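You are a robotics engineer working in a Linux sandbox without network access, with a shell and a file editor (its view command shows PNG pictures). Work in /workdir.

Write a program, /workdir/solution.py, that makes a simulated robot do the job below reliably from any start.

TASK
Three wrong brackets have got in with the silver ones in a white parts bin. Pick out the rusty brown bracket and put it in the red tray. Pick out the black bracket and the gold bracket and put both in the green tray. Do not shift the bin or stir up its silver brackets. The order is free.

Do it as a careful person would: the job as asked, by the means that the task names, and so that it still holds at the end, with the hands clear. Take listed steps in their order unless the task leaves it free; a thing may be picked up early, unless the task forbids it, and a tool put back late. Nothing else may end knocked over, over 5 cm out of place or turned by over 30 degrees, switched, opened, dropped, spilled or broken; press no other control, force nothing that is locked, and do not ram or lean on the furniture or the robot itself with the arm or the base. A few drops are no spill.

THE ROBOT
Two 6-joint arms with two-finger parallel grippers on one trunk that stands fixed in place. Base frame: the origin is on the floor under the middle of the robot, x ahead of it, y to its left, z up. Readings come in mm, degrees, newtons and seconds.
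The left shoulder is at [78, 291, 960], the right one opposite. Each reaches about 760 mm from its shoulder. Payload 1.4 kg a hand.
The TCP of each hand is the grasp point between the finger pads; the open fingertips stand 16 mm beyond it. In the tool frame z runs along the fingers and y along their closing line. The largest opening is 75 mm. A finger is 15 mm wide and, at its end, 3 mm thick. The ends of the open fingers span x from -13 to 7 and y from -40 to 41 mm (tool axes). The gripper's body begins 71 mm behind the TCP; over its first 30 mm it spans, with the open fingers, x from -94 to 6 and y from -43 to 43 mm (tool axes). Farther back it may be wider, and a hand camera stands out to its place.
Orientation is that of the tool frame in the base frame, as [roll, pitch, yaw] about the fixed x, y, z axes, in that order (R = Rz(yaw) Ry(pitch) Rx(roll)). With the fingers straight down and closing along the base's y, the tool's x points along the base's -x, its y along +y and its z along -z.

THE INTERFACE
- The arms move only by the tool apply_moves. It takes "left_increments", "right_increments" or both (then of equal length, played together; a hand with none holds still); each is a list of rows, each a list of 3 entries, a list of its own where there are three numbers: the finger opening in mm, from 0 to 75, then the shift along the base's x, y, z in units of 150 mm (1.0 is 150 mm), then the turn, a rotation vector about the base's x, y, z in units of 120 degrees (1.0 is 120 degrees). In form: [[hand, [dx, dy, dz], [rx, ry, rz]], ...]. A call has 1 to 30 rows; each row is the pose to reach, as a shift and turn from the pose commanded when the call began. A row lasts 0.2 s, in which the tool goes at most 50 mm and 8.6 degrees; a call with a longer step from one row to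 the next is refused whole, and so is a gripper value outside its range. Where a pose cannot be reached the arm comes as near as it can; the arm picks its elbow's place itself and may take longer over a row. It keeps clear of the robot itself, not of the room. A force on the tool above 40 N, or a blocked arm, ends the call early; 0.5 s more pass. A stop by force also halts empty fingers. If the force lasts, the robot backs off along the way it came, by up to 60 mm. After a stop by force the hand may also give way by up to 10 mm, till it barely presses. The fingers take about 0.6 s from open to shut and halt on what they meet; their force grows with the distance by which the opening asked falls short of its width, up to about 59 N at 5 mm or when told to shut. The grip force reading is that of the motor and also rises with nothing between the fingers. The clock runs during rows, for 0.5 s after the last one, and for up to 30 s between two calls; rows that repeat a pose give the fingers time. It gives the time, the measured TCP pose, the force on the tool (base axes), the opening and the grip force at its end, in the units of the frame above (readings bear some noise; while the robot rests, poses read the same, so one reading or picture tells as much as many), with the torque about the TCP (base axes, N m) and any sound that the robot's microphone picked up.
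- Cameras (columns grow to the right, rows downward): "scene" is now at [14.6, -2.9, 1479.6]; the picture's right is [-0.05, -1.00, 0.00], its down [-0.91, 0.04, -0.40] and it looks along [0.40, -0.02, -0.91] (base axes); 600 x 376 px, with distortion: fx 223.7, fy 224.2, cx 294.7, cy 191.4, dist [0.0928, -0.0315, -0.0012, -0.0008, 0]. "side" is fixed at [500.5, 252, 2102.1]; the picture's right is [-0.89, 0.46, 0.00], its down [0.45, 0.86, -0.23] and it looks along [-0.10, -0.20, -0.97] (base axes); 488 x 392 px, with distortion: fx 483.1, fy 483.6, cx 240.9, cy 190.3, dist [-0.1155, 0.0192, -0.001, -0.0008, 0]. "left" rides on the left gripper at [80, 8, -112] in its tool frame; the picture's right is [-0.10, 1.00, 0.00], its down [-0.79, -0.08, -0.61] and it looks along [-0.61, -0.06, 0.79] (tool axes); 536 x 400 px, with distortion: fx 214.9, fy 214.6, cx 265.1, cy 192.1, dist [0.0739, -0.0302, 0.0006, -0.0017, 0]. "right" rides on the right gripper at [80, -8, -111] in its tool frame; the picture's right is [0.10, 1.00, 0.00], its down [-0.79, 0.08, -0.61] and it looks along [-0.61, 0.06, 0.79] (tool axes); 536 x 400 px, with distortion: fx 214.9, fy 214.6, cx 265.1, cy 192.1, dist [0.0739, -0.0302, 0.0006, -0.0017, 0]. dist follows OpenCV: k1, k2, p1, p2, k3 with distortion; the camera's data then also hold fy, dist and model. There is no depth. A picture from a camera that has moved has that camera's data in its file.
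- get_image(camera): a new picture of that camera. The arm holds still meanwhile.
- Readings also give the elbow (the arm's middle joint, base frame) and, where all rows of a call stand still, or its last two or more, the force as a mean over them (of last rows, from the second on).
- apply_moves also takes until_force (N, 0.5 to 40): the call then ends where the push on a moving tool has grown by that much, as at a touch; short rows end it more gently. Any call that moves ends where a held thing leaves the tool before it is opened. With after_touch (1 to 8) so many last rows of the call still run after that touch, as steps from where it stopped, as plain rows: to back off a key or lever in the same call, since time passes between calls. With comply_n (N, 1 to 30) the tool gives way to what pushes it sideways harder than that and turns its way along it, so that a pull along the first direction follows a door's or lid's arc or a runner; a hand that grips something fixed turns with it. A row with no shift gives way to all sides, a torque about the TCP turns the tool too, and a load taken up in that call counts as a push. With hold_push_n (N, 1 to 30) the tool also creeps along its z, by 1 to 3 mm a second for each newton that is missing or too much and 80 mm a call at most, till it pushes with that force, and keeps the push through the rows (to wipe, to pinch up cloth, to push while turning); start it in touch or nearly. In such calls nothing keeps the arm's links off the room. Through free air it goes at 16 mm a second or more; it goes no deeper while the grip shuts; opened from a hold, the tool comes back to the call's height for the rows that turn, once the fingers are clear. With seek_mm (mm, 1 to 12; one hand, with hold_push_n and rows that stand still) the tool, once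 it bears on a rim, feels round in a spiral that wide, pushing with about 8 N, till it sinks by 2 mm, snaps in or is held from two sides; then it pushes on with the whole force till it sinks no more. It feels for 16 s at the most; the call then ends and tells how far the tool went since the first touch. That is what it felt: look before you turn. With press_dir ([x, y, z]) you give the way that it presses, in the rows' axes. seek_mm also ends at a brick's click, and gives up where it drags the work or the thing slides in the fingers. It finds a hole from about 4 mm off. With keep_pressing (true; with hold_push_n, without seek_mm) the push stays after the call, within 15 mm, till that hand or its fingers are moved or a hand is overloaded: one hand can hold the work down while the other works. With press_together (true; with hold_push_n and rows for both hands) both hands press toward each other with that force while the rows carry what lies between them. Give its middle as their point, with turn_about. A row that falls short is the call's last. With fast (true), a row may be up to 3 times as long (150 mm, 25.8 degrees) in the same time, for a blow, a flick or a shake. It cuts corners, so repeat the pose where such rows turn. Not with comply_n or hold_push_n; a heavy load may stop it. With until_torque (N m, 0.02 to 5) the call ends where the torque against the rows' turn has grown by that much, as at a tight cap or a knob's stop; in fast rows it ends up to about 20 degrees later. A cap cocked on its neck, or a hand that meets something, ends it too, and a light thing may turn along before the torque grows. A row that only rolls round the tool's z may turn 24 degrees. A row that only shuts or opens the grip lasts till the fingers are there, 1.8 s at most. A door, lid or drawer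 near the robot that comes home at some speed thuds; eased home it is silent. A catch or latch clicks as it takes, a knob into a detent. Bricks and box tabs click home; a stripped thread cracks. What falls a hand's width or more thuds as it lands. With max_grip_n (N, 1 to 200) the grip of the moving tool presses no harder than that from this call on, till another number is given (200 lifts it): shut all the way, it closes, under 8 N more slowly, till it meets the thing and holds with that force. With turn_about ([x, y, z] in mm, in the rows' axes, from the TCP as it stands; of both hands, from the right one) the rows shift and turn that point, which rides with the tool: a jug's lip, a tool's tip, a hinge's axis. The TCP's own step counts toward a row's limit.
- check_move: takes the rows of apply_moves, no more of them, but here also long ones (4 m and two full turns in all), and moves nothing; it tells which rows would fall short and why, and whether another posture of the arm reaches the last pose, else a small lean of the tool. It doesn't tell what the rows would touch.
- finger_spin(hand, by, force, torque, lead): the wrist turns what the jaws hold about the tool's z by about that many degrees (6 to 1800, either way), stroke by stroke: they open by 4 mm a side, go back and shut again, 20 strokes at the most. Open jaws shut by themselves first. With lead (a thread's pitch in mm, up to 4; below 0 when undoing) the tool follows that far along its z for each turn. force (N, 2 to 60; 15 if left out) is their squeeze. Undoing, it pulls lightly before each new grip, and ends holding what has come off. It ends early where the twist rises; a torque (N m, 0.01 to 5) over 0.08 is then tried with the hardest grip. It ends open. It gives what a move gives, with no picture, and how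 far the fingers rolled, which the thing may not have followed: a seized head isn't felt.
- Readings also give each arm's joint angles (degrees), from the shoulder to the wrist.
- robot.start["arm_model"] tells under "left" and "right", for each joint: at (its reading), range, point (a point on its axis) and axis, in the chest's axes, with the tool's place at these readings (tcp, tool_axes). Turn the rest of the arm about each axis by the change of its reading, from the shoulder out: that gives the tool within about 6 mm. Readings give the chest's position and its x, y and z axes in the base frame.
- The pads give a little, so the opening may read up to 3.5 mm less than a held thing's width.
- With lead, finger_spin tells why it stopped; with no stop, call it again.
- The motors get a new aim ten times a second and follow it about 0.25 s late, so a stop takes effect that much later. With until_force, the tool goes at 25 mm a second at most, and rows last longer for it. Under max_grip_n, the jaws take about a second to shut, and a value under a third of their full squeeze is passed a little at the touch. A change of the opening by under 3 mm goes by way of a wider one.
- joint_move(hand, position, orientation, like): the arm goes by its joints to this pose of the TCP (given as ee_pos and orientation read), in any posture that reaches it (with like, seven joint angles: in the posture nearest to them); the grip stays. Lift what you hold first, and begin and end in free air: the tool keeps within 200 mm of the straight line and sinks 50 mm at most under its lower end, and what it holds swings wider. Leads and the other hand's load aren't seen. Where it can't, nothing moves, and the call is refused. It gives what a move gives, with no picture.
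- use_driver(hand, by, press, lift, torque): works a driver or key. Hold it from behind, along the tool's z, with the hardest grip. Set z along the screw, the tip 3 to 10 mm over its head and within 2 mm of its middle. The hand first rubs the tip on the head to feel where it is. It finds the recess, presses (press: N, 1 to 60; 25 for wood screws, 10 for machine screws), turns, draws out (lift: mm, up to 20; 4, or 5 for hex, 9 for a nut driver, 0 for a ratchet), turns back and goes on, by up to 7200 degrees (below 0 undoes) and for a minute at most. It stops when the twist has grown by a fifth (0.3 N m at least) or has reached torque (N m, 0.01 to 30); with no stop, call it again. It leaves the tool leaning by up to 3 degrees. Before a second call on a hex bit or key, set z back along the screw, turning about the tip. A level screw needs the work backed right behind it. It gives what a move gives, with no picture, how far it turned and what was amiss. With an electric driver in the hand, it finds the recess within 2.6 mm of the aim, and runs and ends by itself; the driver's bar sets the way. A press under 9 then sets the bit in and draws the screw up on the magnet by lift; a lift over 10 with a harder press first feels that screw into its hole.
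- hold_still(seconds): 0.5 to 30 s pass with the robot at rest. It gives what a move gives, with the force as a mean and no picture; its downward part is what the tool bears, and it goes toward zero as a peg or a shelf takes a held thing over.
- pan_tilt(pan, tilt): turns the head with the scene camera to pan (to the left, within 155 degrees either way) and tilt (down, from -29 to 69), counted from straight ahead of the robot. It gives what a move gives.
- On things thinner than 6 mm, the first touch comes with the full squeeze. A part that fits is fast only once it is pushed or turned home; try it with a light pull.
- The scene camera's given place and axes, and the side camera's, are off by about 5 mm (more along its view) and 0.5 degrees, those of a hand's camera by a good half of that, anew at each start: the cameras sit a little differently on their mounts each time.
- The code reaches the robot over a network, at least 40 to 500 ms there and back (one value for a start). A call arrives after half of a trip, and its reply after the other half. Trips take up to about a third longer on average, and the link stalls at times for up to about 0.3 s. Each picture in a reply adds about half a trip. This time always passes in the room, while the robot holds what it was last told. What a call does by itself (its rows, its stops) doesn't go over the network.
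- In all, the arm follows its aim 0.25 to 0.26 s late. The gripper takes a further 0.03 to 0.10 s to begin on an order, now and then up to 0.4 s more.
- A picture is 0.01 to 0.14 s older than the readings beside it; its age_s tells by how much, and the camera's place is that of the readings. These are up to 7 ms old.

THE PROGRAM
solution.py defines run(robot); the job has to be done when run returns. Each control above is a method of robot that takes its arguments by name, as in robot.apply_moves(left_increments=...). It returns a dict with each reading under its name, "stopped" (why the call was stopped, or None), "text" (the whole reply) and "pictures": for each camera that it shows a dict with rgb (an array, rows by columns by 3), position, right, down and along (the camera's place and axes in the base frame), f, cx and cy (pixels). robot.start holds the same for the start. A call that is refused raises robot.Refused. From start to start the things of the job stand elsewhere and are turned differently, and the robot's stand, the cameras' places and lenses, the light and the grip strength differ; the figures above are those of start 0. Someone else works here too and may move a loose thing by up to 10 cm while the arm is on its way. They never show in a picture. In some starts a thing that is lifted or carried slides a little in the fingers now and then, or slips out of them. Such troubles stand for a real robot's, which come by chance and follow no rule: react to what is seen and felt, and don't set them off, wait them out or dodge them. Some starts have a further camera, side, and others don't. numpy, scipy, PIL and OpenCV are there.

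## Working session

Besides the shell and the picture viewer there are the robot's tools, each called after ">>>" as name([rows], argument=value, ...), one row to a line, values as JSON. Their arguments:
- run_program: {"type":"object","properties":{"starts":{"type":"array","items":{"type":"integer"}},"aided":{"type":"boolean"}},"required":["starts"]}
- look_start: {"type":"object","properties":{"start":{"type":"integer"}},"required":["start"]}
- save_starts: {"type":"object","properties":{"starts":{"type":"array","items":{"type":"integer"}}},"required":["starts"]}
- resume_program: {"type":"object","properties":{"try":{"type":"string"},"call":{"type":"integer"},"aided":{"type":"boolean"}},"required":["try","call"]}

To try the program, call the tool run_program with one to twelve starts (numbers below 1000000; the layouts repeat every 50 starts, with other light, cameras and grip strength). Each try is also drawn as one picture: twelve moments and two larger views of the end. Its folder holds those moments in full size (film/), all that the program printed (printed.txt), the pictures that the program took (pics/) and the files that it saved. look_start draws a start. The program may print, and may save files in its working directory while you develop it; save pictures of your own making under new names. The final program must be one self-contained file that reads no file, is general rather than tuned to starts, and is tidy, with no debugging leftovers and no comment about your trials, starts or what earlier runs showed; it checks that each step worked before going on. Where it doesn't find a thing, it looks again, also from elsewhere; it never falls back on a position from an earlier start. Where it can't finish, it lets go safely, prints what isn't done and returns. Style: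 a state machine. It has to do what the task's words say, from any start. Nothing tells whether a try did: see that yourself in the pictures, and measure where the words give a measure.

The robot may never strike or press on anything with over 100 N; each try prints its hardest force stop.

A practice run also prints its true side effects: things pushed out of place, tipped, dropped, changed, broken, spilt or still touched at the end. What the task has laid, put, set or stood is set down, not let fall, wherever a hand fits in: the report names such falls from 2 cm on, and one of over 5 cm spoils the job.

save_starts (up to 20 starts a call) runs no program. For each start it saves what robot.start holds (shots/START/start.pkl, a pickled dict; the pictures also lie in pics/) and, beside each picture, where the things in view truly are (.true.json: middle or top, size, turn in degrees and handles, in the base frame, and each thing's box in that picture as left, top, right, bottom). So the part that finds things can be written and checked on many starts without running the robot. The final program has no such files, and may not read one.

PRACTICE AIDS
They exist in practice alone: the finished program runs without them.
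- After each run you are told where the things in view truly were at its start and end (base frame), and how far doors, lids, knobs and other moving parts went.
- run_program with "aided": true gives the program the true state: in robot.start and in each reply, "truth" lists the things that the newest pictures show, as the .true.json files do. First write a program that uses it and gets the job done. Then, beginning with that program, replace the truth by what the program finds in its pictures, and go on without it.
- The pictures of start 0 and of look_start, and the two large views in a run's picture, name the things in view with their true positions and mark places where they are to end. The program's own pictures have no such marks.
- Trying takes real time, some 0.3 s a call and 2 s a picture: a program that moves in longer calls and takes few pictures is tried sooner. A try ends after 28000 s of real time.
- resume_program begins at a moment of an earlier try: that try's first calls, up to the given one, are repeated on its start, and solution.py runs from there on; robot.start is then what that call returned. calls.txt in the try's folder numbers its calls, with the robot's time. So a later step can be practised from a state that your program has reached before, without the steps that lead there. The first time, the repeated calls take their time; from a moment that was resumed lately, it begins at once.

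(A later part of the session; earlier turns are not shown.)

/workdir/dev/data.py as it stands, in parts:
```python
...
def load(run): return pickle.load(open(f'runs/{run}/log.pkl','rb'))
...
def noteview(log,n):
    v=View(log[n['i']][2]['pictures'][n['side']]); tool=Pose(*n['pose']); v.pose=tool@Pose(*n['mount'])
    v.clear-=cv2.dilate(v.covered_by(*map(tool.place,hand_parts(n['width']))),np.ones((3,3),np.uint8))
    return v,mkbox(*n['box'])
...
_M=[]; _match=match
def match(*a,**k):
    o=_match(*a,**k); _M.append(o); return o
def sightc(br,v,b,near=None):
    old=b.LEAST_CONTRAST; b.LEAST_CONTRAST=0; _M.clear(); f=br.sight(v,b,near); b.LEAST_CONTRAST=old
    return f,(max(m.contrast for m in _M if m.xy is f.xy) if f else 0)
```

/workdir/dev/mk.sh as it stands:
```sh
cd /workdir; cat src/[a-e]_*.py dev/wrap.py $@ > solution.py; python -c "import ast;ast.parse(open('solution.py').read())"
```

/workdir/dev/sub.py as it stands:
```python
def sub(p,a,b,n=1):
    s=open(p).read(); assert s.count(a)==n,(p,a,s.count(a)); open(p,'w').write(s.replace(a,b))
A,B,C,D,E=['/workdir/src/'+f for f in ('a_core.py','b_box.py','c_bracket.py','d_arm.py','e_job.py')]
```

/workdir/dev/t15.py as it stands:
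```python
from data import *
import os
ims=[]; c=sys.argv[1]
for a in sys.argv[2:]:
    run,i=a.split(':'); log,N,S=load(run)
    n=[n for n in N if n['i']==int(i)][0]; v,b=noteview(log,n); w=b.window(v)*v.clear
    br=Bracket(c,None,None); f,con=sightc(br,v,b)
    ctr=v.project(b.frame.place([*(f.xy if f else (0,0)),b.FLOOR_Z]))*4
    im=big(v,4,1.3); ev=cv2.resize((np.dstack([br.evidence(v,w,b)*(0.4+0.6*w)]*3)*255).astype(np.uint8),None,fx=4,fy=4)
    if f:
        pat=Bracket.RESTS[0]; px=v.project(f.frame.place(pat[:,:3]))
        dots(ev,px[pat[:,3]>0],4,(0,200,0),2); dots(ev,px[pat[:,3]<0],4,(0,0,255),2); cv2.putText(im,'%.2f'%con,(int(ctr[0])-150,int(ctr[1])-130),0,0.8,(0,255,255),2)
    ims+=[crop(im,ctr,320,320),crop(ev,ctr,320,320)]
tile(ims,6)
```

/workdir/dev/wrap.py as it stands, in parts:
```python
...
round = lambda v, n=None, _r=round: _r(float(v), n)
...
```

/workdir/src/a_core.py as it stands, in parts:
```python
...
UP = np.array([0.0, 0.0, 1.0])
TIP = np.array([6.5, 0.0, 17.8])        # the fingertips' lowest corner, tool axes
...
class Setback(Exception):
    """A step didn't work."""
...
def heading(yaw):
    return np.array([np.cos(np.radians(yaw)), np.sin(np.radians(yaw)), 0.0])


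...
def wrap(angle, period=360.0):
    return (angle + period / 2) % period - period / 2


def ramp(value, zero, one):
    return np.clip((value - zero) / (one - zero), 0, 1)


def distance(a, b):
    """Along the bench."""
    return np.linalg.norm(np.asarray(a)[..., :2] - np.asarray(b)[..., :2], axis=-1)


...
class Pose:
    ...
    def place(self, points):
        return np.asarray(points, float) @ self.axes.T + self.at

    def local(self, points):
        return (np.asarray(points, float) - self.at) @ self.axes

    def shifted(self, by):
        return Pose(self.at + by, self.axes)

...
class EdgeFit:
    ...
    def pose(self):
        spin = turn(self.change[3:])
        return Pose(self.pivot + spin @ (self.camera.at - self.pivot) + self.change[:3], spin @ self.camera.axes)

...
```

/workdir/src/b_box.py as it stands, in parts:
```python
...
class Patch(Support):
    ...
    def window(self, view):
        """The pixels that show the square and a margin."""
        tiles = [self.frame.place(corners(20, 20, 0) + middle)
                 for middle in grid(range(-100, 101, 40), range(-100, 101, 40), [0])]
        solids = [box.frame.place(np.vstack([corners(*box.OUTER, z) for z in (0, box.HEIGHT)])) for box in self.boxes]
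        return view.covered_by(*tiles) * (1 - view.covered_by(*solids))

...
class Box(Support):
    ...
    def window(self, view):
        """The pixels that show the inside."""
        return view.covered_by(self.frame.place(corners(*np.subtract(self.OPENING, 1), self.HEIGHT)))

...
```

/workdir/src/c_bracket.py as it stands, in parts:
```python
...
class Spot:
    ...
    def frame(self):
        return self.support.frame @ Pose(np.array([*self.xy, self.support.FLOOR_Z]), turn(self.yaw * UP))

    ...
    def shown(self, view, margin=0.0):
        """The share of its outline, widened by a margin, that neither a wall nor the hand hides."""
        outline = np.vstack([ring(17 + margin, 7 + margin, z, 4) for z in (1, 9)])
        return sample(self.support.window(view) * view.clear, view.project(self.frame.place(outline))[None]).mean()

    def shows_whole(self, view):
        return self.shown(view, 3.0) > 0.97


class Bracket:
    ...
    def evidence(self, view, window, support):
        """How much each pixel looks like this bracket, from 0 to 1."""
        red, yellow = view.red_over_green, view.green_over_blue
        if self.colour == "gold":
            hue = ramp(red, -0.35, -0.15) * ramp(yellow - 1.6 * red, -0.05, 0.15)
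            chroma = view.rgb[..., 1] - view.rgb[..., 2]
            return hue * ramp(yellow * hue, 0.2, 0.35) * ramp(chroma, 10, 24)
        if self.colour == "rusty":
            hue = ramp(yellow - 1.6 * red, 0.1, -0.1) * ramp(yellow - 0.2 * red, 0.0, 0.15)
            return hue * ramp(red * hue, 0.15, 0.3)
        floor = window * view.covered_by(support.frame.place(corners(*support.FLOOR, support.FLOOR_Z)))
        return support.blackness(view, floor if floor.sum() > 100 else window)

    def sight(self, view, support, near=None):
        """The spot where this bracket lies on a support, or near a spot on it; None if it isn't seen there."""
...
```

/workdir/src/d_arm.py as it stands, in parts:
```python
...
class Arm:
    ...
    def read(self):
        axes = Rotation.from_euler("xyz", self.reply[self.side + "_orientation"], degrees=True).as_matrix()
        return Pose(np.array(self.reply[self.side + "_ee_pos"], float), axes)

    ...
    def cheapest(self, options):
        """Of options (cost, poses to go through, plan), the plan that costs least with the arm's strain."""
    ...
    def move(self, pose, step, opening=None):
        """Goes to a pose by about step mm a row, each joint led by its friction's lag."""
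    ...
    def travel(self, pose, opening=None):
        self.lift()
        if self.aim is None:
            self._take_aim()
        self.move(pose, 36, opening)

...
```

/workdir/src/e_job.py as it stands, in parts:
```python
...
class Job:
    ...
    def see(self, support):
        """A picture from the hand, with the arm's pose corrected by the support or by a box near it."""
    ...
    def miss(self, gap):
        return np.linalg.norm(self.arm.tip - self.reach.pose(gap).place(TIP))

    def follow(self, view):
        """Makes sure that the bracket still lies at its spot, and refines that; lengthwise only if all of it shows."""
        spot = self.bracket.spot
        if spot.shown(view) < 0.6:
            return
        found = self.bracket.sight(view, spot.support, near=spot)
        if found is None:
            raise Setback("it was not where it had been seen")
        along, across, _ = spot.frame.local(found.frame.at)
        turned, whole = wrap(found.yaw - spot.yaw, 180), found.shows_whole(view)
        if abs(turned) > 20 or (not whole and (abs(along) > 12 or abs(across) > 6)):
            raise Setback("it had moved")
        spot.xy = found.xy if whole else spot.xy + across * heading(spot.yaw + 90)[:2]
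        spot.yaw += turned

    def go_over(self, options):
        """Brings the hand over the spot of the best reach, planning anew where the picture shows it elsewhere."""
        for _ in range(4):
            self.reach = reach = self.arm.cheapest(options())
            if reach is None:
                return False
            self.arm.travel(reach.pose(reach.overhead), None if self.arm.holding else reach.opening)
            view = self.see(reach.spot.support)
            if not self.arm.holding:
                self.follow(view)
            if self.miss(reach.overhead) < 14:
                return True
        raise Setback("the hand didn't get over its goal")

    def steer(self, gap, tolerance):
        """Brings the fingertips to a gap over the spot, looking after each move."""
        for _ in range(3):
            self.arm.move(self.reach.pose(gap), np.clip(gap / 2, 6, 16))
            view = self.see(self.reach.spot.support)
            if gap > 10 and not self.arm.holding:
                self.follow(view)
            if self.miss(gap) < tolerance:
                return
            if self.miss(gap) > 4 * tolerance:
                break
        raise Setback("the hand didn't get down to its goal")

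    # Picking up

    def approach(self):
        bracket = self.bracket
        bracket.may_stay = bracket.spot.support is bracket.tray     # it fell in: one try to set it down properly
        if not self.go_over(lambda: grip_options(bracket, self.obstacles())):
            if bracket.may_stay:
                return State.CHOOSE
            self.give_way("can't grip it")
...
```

View /workdir/dev/m.png

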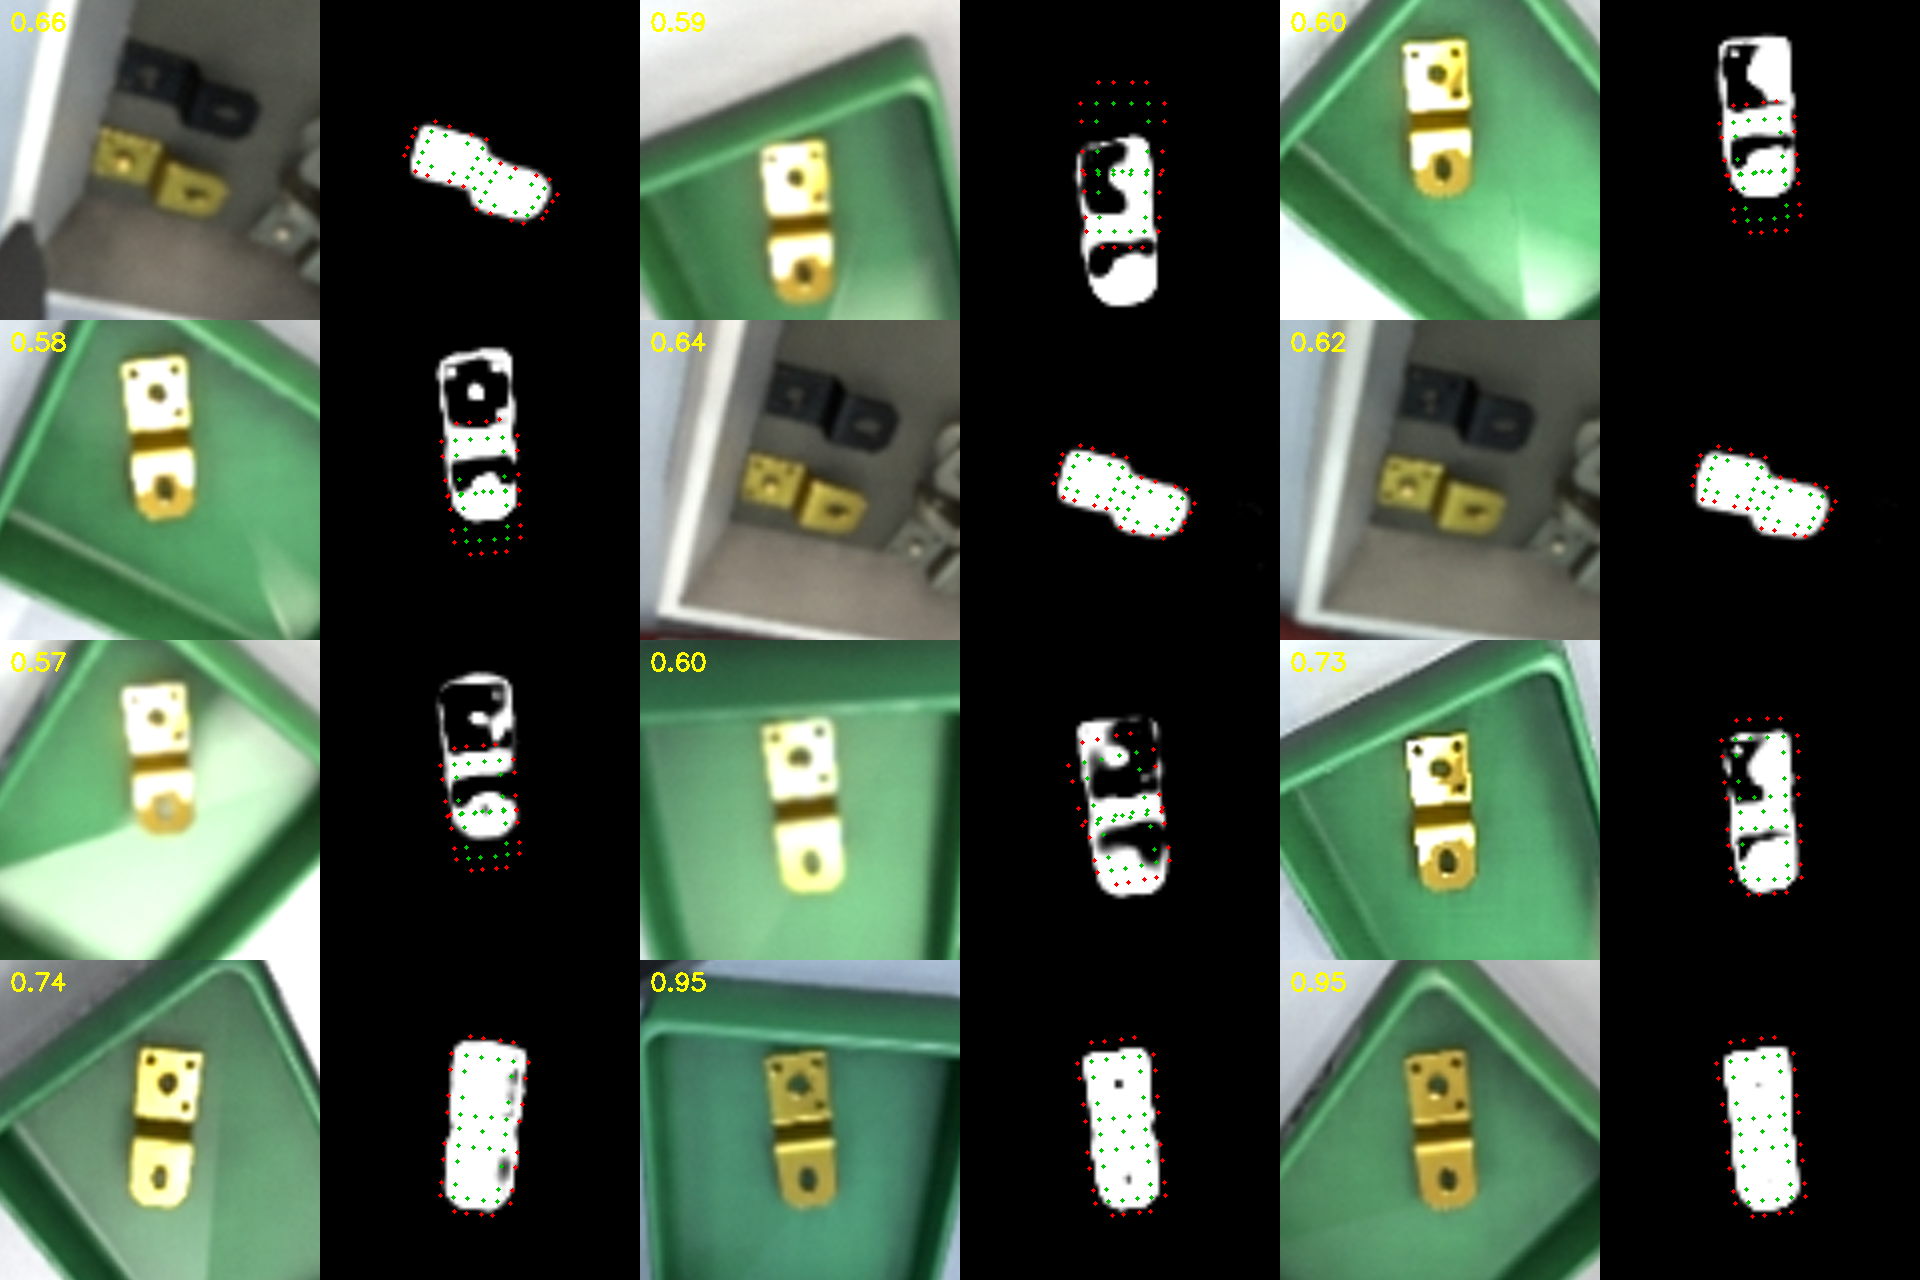

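```bash
cd /workdir && export PYTHONPATH=$PYTHONPATH:dev; cat > dev/t25.py <<'EOF'
# sight of each colour in every located view: present (error against the known spot) and absent (contrast)
from data import *
import os
import data; exec(os.environ.get("X",""))
HOME={'rusty':27,'black':0,'gold':-27}; colours=sys.argv[1].split(','); P=[];A=[]
for run in sys.argv[2:]:
    log,N,S=load(run)
    gone=set(); placed=set(); last=None
    for n in N:
        if n['holding']: gone.add(n['tag'])
        if last and last['holding'] and not n['holding']: placed.add(last['tag'])
        last=n
        if not n['ok'] or n['holding']: continue
        v,b=noteview(log,n); tip=b.frame.local(Pose(*n['pose']).place(TIP))[2]-b.FLOOR_Z
        if tip<8: continue
        for c in colours:
            isbin=b.name=='bin'
            there=c not in gone if isbin else c in placed and (c=='rusty')==b.red
            if isbin and there and c!=n['tag'] and n['width']<70: continue
            if not there and n['width']<70 and isbin: continue
            f,con=sightc(Bracket(c,None,None),v,b); whole=bool(f and f.shows_whole(v))
            if there:
                e=(min((f.xy*k-[-24,HOME[c]] for k in (1,-1)),key=np.linalg.norm) if isbin else np.zeros(2)) if f else np.array([99,99]); dy=wrap(f.yaw,180) if f and isbin else 0
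                P.append((c,b.name,con,abs(e[1]),abs(e[0]) if whole else 0,abs(dy)))
                if con<0.7 or abs(e[1])>2 or abs(dy)>6 or (whole and abs(e[0])>3): print('there ',run,n['i'],c,b.name,'%.2f'%con,e,'%.0f'%dy,whole,'tip %.0f'%tip)
            else:
                A.append((c,b.name,con))
                if con>0.35: print('absent',run,n['i'],c,b.name,'%.2f'%con,f.xy)
for k in sorted(set(p[:2] for p in P)):
    a=np.array([p[2:] for p in P if p[:2]==k]); print('THERE',k,len(a),'contrast min %.2f p10 %.2f mean %.2f'%(a[:,0].min(),np.percentile(a[:,0],10),a[:,0].mean()),'err across, along, yaw mean',a[:,1:].mean(0).round(2).tolist(),'max',a[:,1:].max(0))
for k in sorted(set(p[:2] for p in A)):
    a=np.array([p[2] for p in A if p[:2]==k]); print('ABSENT',k,len(a),'max %.2f'%a.max())
EOF
R=$(ls runs | grep -E '^01[45]'); python dev/t25.py gold $R > /tmp/g0.txt &
sleep 3; python - <<'EOF'
from sub import *
sub(C,'''            chroma = view.rgb[..., 1] - view.rgb[..., 2]
            return hue * ramp(yellow * hue, 0.2, 0.35) * ramp(chroma, 10, 24)
''','''            chroma = hue * (view.rgb[..., 1] - view.rgb[..., 2])
            golden = ramp(yellow * hue, 0.2, 0.35) * ramp(chroma, 10, 24)
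            golden *= ramp(chroma - 0.4 * cv2.dilate(chroma, np.ones((5, 5), np.uint8)), -4, 4)     # less the blur
            return cv2.morphologyEx(golden, cv2.MORPH_CLOSE, np.ones((15, 15), np.uint8))           # with the glare
''')
EOF
python dev/t25.py gold $R > /tmp/g1.txt; wait; cat /tmp/g0.txt; echo; cat /tmp/g1.txt
```

```text
there  014_start103 13 gold bin 0.00 [99 99] 0 False tip 68
there  014_start106 88 gold green tray 0.68 [0. 0.] 0 True tip 105
there  014_start107 13 gold bin 0.00 [99 99] 0 False tip 69
there  014_start109 13 gold bin 0.00 [99 99] 0 False tip 69
there  014_start109 92 gold green tray 0.66 [0. 0.] 0 False tip 103
there  014_start114 12 gold bin 0.00 [99 99] 0 False tip 69
there  014_start114 68 gold green tray 0.60 [0. 0.] 0 False tip 104
there  014_start114 116 gold green tray 0.55 [0. 0.] 0 False tip 105
there  014_start139 13 gold bin 0.00 [99 99] 0 False tip 67
there  015_start217 13 gold bin 0.00 [99 99] 0 False tip 69
there  015_start219 35 gold bin 0.66 [0.4 0. ] -5 True tip 69
there  015_start219 57 gold green tray 0.59 [0. 0.] 0 False tip 104
there  015_start219 85 gold green tray 0.69 [0. 0.] 0 False tip 103
there  015_start220 57 gold green tray 0.60 [0. 0.] 0 True tip 103
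there  015_start222 64 gold green tray 0.58 [0. 0.] 0 True tip 102
there  015_start223 39 gold bin 0.64 [-0.3  0.4] -3 True tip 110
there  015_start229 9 gold bin 0.69 [ 0.4 -0.3] 4 True tip 63
there  015_start229 38 gold bin 0.62 [0.1 1. ] -2 True tip 107
there  015_start231 64 gold green tray 0.57 [0. 0.] 0 True tip 103
THERE ('gold', 'bin') 148 contrast min 0.00 p10 0.76 mean 0.86 err across, along, yaw mean [4.37, 0.1, 0.96] max [99.   0.9  5.5]
THERE ('gold', 'green tray') 48 contrast min 0.55 p10 0.60 mean 0.87 err across, along, yaw mean [0.0, 0.0, 0.0] max [0. 0. 0.]
ABSENT ('gold', 'bin') 39 max 0.00
ABSENT ('gold', 'red tray') 24 max 0.00

there  014_start103 13 gold bin 0.00 [99 99] 0 False tip 68
there  014_start107 13 gold bin 0.00 [99 99] 0 False tip 69
there  014_start109 13 gold bin 0.00 [99 99] 0 False tip 69
there  014_start114 12 gold bin 0.00 [99 99] 0 False tip 69
there  014_start139 13 gold bin 0.00 [99 99] 0 False tip 67
there  015_start217 13 gold bin 0.00 [99 99] 0 False tip 69
THERE ('gold', 'bin') 148 contrast min 0.00 p10 0.84 mean 0.90 err across, along, yaw mean [4.32, 0.11, 0.9] max [99.   0.8  5.5]
THERE ('gold', 'green tray') 48 contrast min 0.71 p10 0.81 mean 0.92 err across, along, yaw mean [0.0, 0.0, 0.0] max [0. 0. 0.]
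ABSENT ('gold', 'bin') 39 max 0.00
ABSENT ('gold', 'red tray') 24 max 0.00
```

```bash
cd /workdir && export PYTHONPATH=$PYTHONPATH:dev; R=$(ls runs | grep -E '^01[45]'); python dev/t25.py rusty $R > /tmp/g0.txt & python dev/t25.py black $R > /tmp/g1.txt; wait; cat /tmp/g0.txt; echo; cat /tmp/g1.txt
```

```text
there  014_start109 20 rusty bin 0.64 [17.  1.] 1 False tip 13
there  014_start112 25 rusty bin 0.92 [-1.1  2.6] -2 True tip 74
THERE ('rusty', 'bin') 112 contrast min 0.64 p10 0.84 mean 0.91 err across, along, yaw mean [0.22, 0.07, 1.26] max [2.6 1.1 5.7]
THERE ('rusty', 'red tray') 24 contrast min 0.89 p10 0.93 mean 0.96 err across, along, yaw mean [0.0, 0.0, 0.0] max [0. 0. 0.]
ABSENT ('rusty', 'bin') 75 max 0.00
ABSENT ('rusty', 'green tray') 48 max 0.00

there  014_start100 35 black bin 0.68 [1.  0.6] 0 True tip 67
there  014_start106 71 black bin 0.83 [ 5.2 -0.1] -6 False tip 33
there  014_start109 13 black bin 0.88 [-0.9  1.1] -7 False tip 69
there  014_start112 10 black bin 0.69 [ 0.1 -1. ] -0 False tip 61
there  014_start114 71 black bin 0.69 [1.3 0.3] -27 True tip 68
there  014_start114 87 black bin 0.81 [ 9.3 -1.4] -7 False tip 15
there  014_start114 94 black bin 0.69 [-0.5  1.2] 6 True tip 70
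there  014_start116 10 black bin 0.58 [ 2.3 -1.8] 4 False tip 67
there  014_start116 13 black bin 0.65 [8.3 7.5] -88 True tip 70
there  014_start124 69 black bin 0.73 [ 1.1 -0.5] -13 True tip 69
there  014_start139 13 black bin 0.82 [0.3 2.2] -1 False tip 67
there  015_start219 9 black bin 0.63 [-0.7 -0.6] -5 True tip 68
there  015_start222 42 black bin 0.70 [-0.2  0.3] -1 True tip 66
there  015_start226 12 black bin 0.80 [ 1.6 -0.2] -11 True tip 69
there  015_start229 9 black bin 0.59 [8.2 7.5] -88 True tip 63
THERE ('black', 'bin') 190 contrast min 0.58 p10 0.76 mean 0.86 err across, along, yaw mean [0.44, 0.35, 2.71] max [ 7.5  8.3 88.1]
THERE ('black', 'green tray') 24 contrast min 0.73 p10 0.82 mean 0.89 err across, along, yaw mean [0.0, 0.0, 0.0] max [0. 0. 0.]
ABSENT ('black', 'green tray') 24 max 0.31
ABSENT ('black', 'red tray') 24 max 0.18
```

```bash
cd /workdir && export PYTHONPATH=$PYTHONPATH:dev; python dev/t15.py black 014_start100:35 014_start112:10 014_start114:71 014_start114:94 014_start116:10 014_start116:13 014_start124:69 015_start219:9 015_start222:42 015_start226:12 015_start229:9 015_start218:67
```

```text
(no output)
```

View /workdir/dev/m.png

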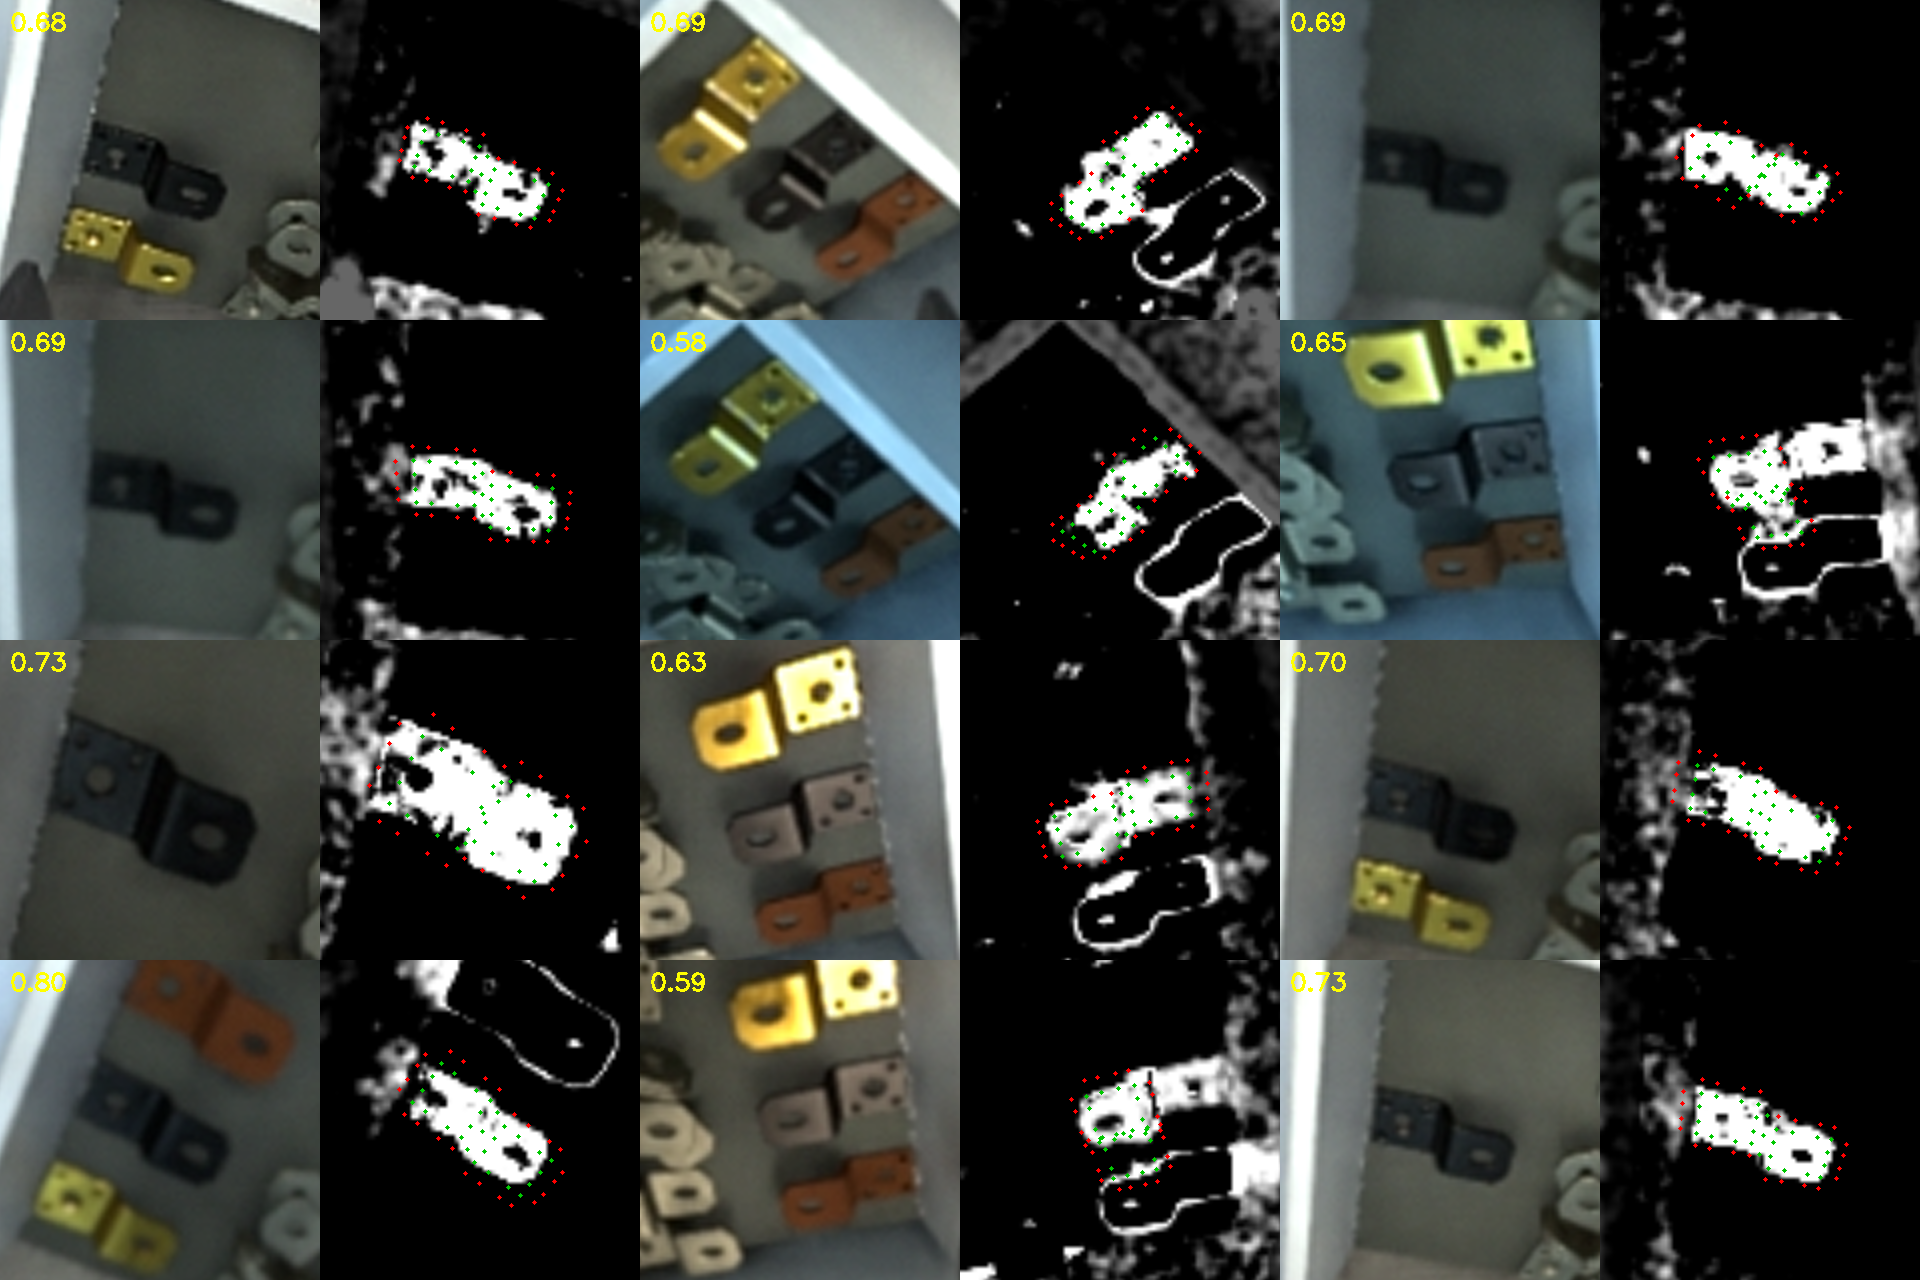

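```bash
cd /workdir && export PYTHONPATH=$PYTHONPATH:dev; cat > dev/t35.py <<'EOF'
from data import *
import data
c=sys.argv[1]
for a in sys.argv[2:]:
    run,i=a.split(':'); log,N,S=load(run)
    n=[n for n in N if n['i']==int(i)][0]; v,b=noteview(log,n); w=b.window(v)*v.clear
    br=Bracket(c,None,None); f,con=sightc(br,v,b); ms=data._M[:]
    print(a,[('%.2f'%m.merit,m.xy,round(m.yaw)) for m in ms])
    ev=br.evidence(v,w,b); rng=np.random.default_rng(0)
    for yaw in (0,180):
        places=np.array([-24,0,yaw])+rng.normal(size=(500,3))*[1,1,3]
        m=match(v,ev,w,b.frame.shifted(b.FLOOR_Z*UP),Bracket.RESTS[0],places,1.5,np.subtract(b.FLOOR,4)); print('    seeded',yaw,'%.2f'%m.merit,m.xy,round(m.yaw))
EOF
python dev/t35.py black 014_start114:71 014_start114:94 014_start124:69 015_start226:12 014_start116:13 015_start229:9 014_start114:87 014_start106:71
```

```text
014_start114:71 [('0.34', array([-22.7,   0.3]), 153), ('0.36', array([-23.2,   0.5]), -16), ('0.20', array([-24.5,   2.2]), 182), ('0.10', array([-23.6,   5.7]), -38)]
    seeded 0 0.34 [-24.9   1.1] 3
    seeded 180 0.33 [-22.7   0.4] 155
014_start114:94 [('0.34', array([-24.5,   1.2]), 6), ('0.38', array([-23.2,   0.4]), -14), ('0.17', array([-24.5,   3. ]), 9), ('0.10', array([-23.6,   5.7]), -34)]
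    seeded 0 0.34 [-24.5   1.2] 5
    seeded 180 0.24 [-24.   -0.1] 157
014_start124:69 [('0.38', array([-22.9,  -0.5]), 167), ('0.45', array([-22.5,  -0.1]), -10), ('0.15', array([-24. ,   1.7]), -8), ('0.08', array([-23.4,   0.8]), -41)]
    seeded 0 0.38 [-23.5  -0.2] -4
    seeded 180 0.38 [-22.9  -0.5] 167
015_start226:12 [('0.36', array([-21.7,  -0.7]), 162), ('0.45', array([-22.4,  -0.2]), -11), ('0.11', array([-23.1,   0.2]), 170), ('0.13', array([-21.8,   0.2]), -5)]
    seeded 0 0.33 [-21.8   0. ] 0
    seeded 180 0.36 [-21.7  -0.7] 162
014_start116:13 [('0.30', array([-15.7,   7.5]), -88), ('0.15', array([-23. ,   0.4]), -171), ('0.12', array([-21.6,   8.3]), 154), ('0.19', array([-23.8,  -2.2]), 174)]
    seeded 0 0.22 [-25.7  -0.5] -1
    seeded 180 0.03 [-21.1   3.9] 191
015_start229:9 [('0.24', array([-15.8,   7.5]), -88), ('0.25', array([-22.4,   0.2]), 17), ('0.08', array([-22.4,  -6. ]), -148), ('0.11', array([-25.5,  -2. ]), -4)]
    seeded 0 0.23 [-23.7  -0.3] 0
    seeded 180 0.13 [-22.3   0.5] 203
014_start114:87 [('0.46', array([-14.7,  -1.4]), -7), ('0.46', array([-13. ,  -1.7]), 175), ('0.09', array([-16.3,   3.3]), -136), ('0.10', array([-13.1,   0.6]), -156)]
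    seeded 0 0.43 [-24.5  -0. ] -3
    seeded 180 0.43 [-20.4  -0.8] 175
014_start106:71 [('0.48', array([-18.8,  -0.1]), 174), ('0.47', array([-20.6,  -0. ]), 179), ('0.13', array([-24.3,   0.1]), -148), ('0.06', array([-36.4,   0.4]), 33)]
    seeded 0 0.47 [-24.4   0.3] -1
    seeded 180 0.37 [-24.2   0.3] 177
```

```bash
cd /workdir && export PYTHONPATH=$PYTHONPATH:dev; python - <<'EOF'
from sub import *
s=open(E).read()
a=s.index("    def follow(self, view):"); b=s.index("    # Picking up")
s=s[:a]+'''    def follow(self, view):
        """Refines the spot of a bracket to be picked, lengthwise only if all of it shows. Gives the change in mm."""
        spot = self.bracket.spot
        if self.arm.holding or spot.shown(view) < 0.6:
            return 0.0
        found = self.bracket.sight(view, spot.support, near=spot)
        if found is None:
            raise Setback("it was not where it had been seen")
        before, across = spot.frame.place(Bracket.OUTLINE), heading(spot.yaw + 90)[:2]
        spot.xy = found.xy if found.shows_whole(view) else spot.xy + across * (across @ (found.xy - spot.xy))
        spot.yaw += wrap(found.yaw - spot.yaw, 180)
        return distance(before, spot.frame.place(Bracket.OUTLINE)).max()

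    def go_over(self, options):
        """Brings the hand over the spot of the best reach, planning anew where the picture shows it elsewhere."""
        for _ in range(4):
            self.reach = reach = self.arm.cheapest(options())
            if reach is None:
                return False
            self.arm.travel(reach.pose(reach.overhead), None if self.arm.holding else reach.opening)
            if self.follow(self.see(reach.spot.support)) < 5 and self.miss(reach.overhead) < 14:
                return True
        raise Setback("the hand didn't get over its goal")

    def steer(self, gap, tolerance):
        """Brings the fingertips to a gap over the spot, looking after each move."""
        for _ in range(3):
            self.arm.move(self.reach.pose(gap), np.clip(gap / 2, 6, 16))
            view = self.see(self.reach.spot.support)
            if gap > 10 and self.follow(view) > 9:
                raise Setback("it had moved")
            if self.miss(gap) < tolerance:
                return
            if self.miss(gap) > 4 * tolerance:
                break
        raise Setback("the hand didn't get down to its goal")

'''+s[b:]
open(E,'w').write(s)
EOF
sh dev/mk.sh
```

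```text
(no output)
```

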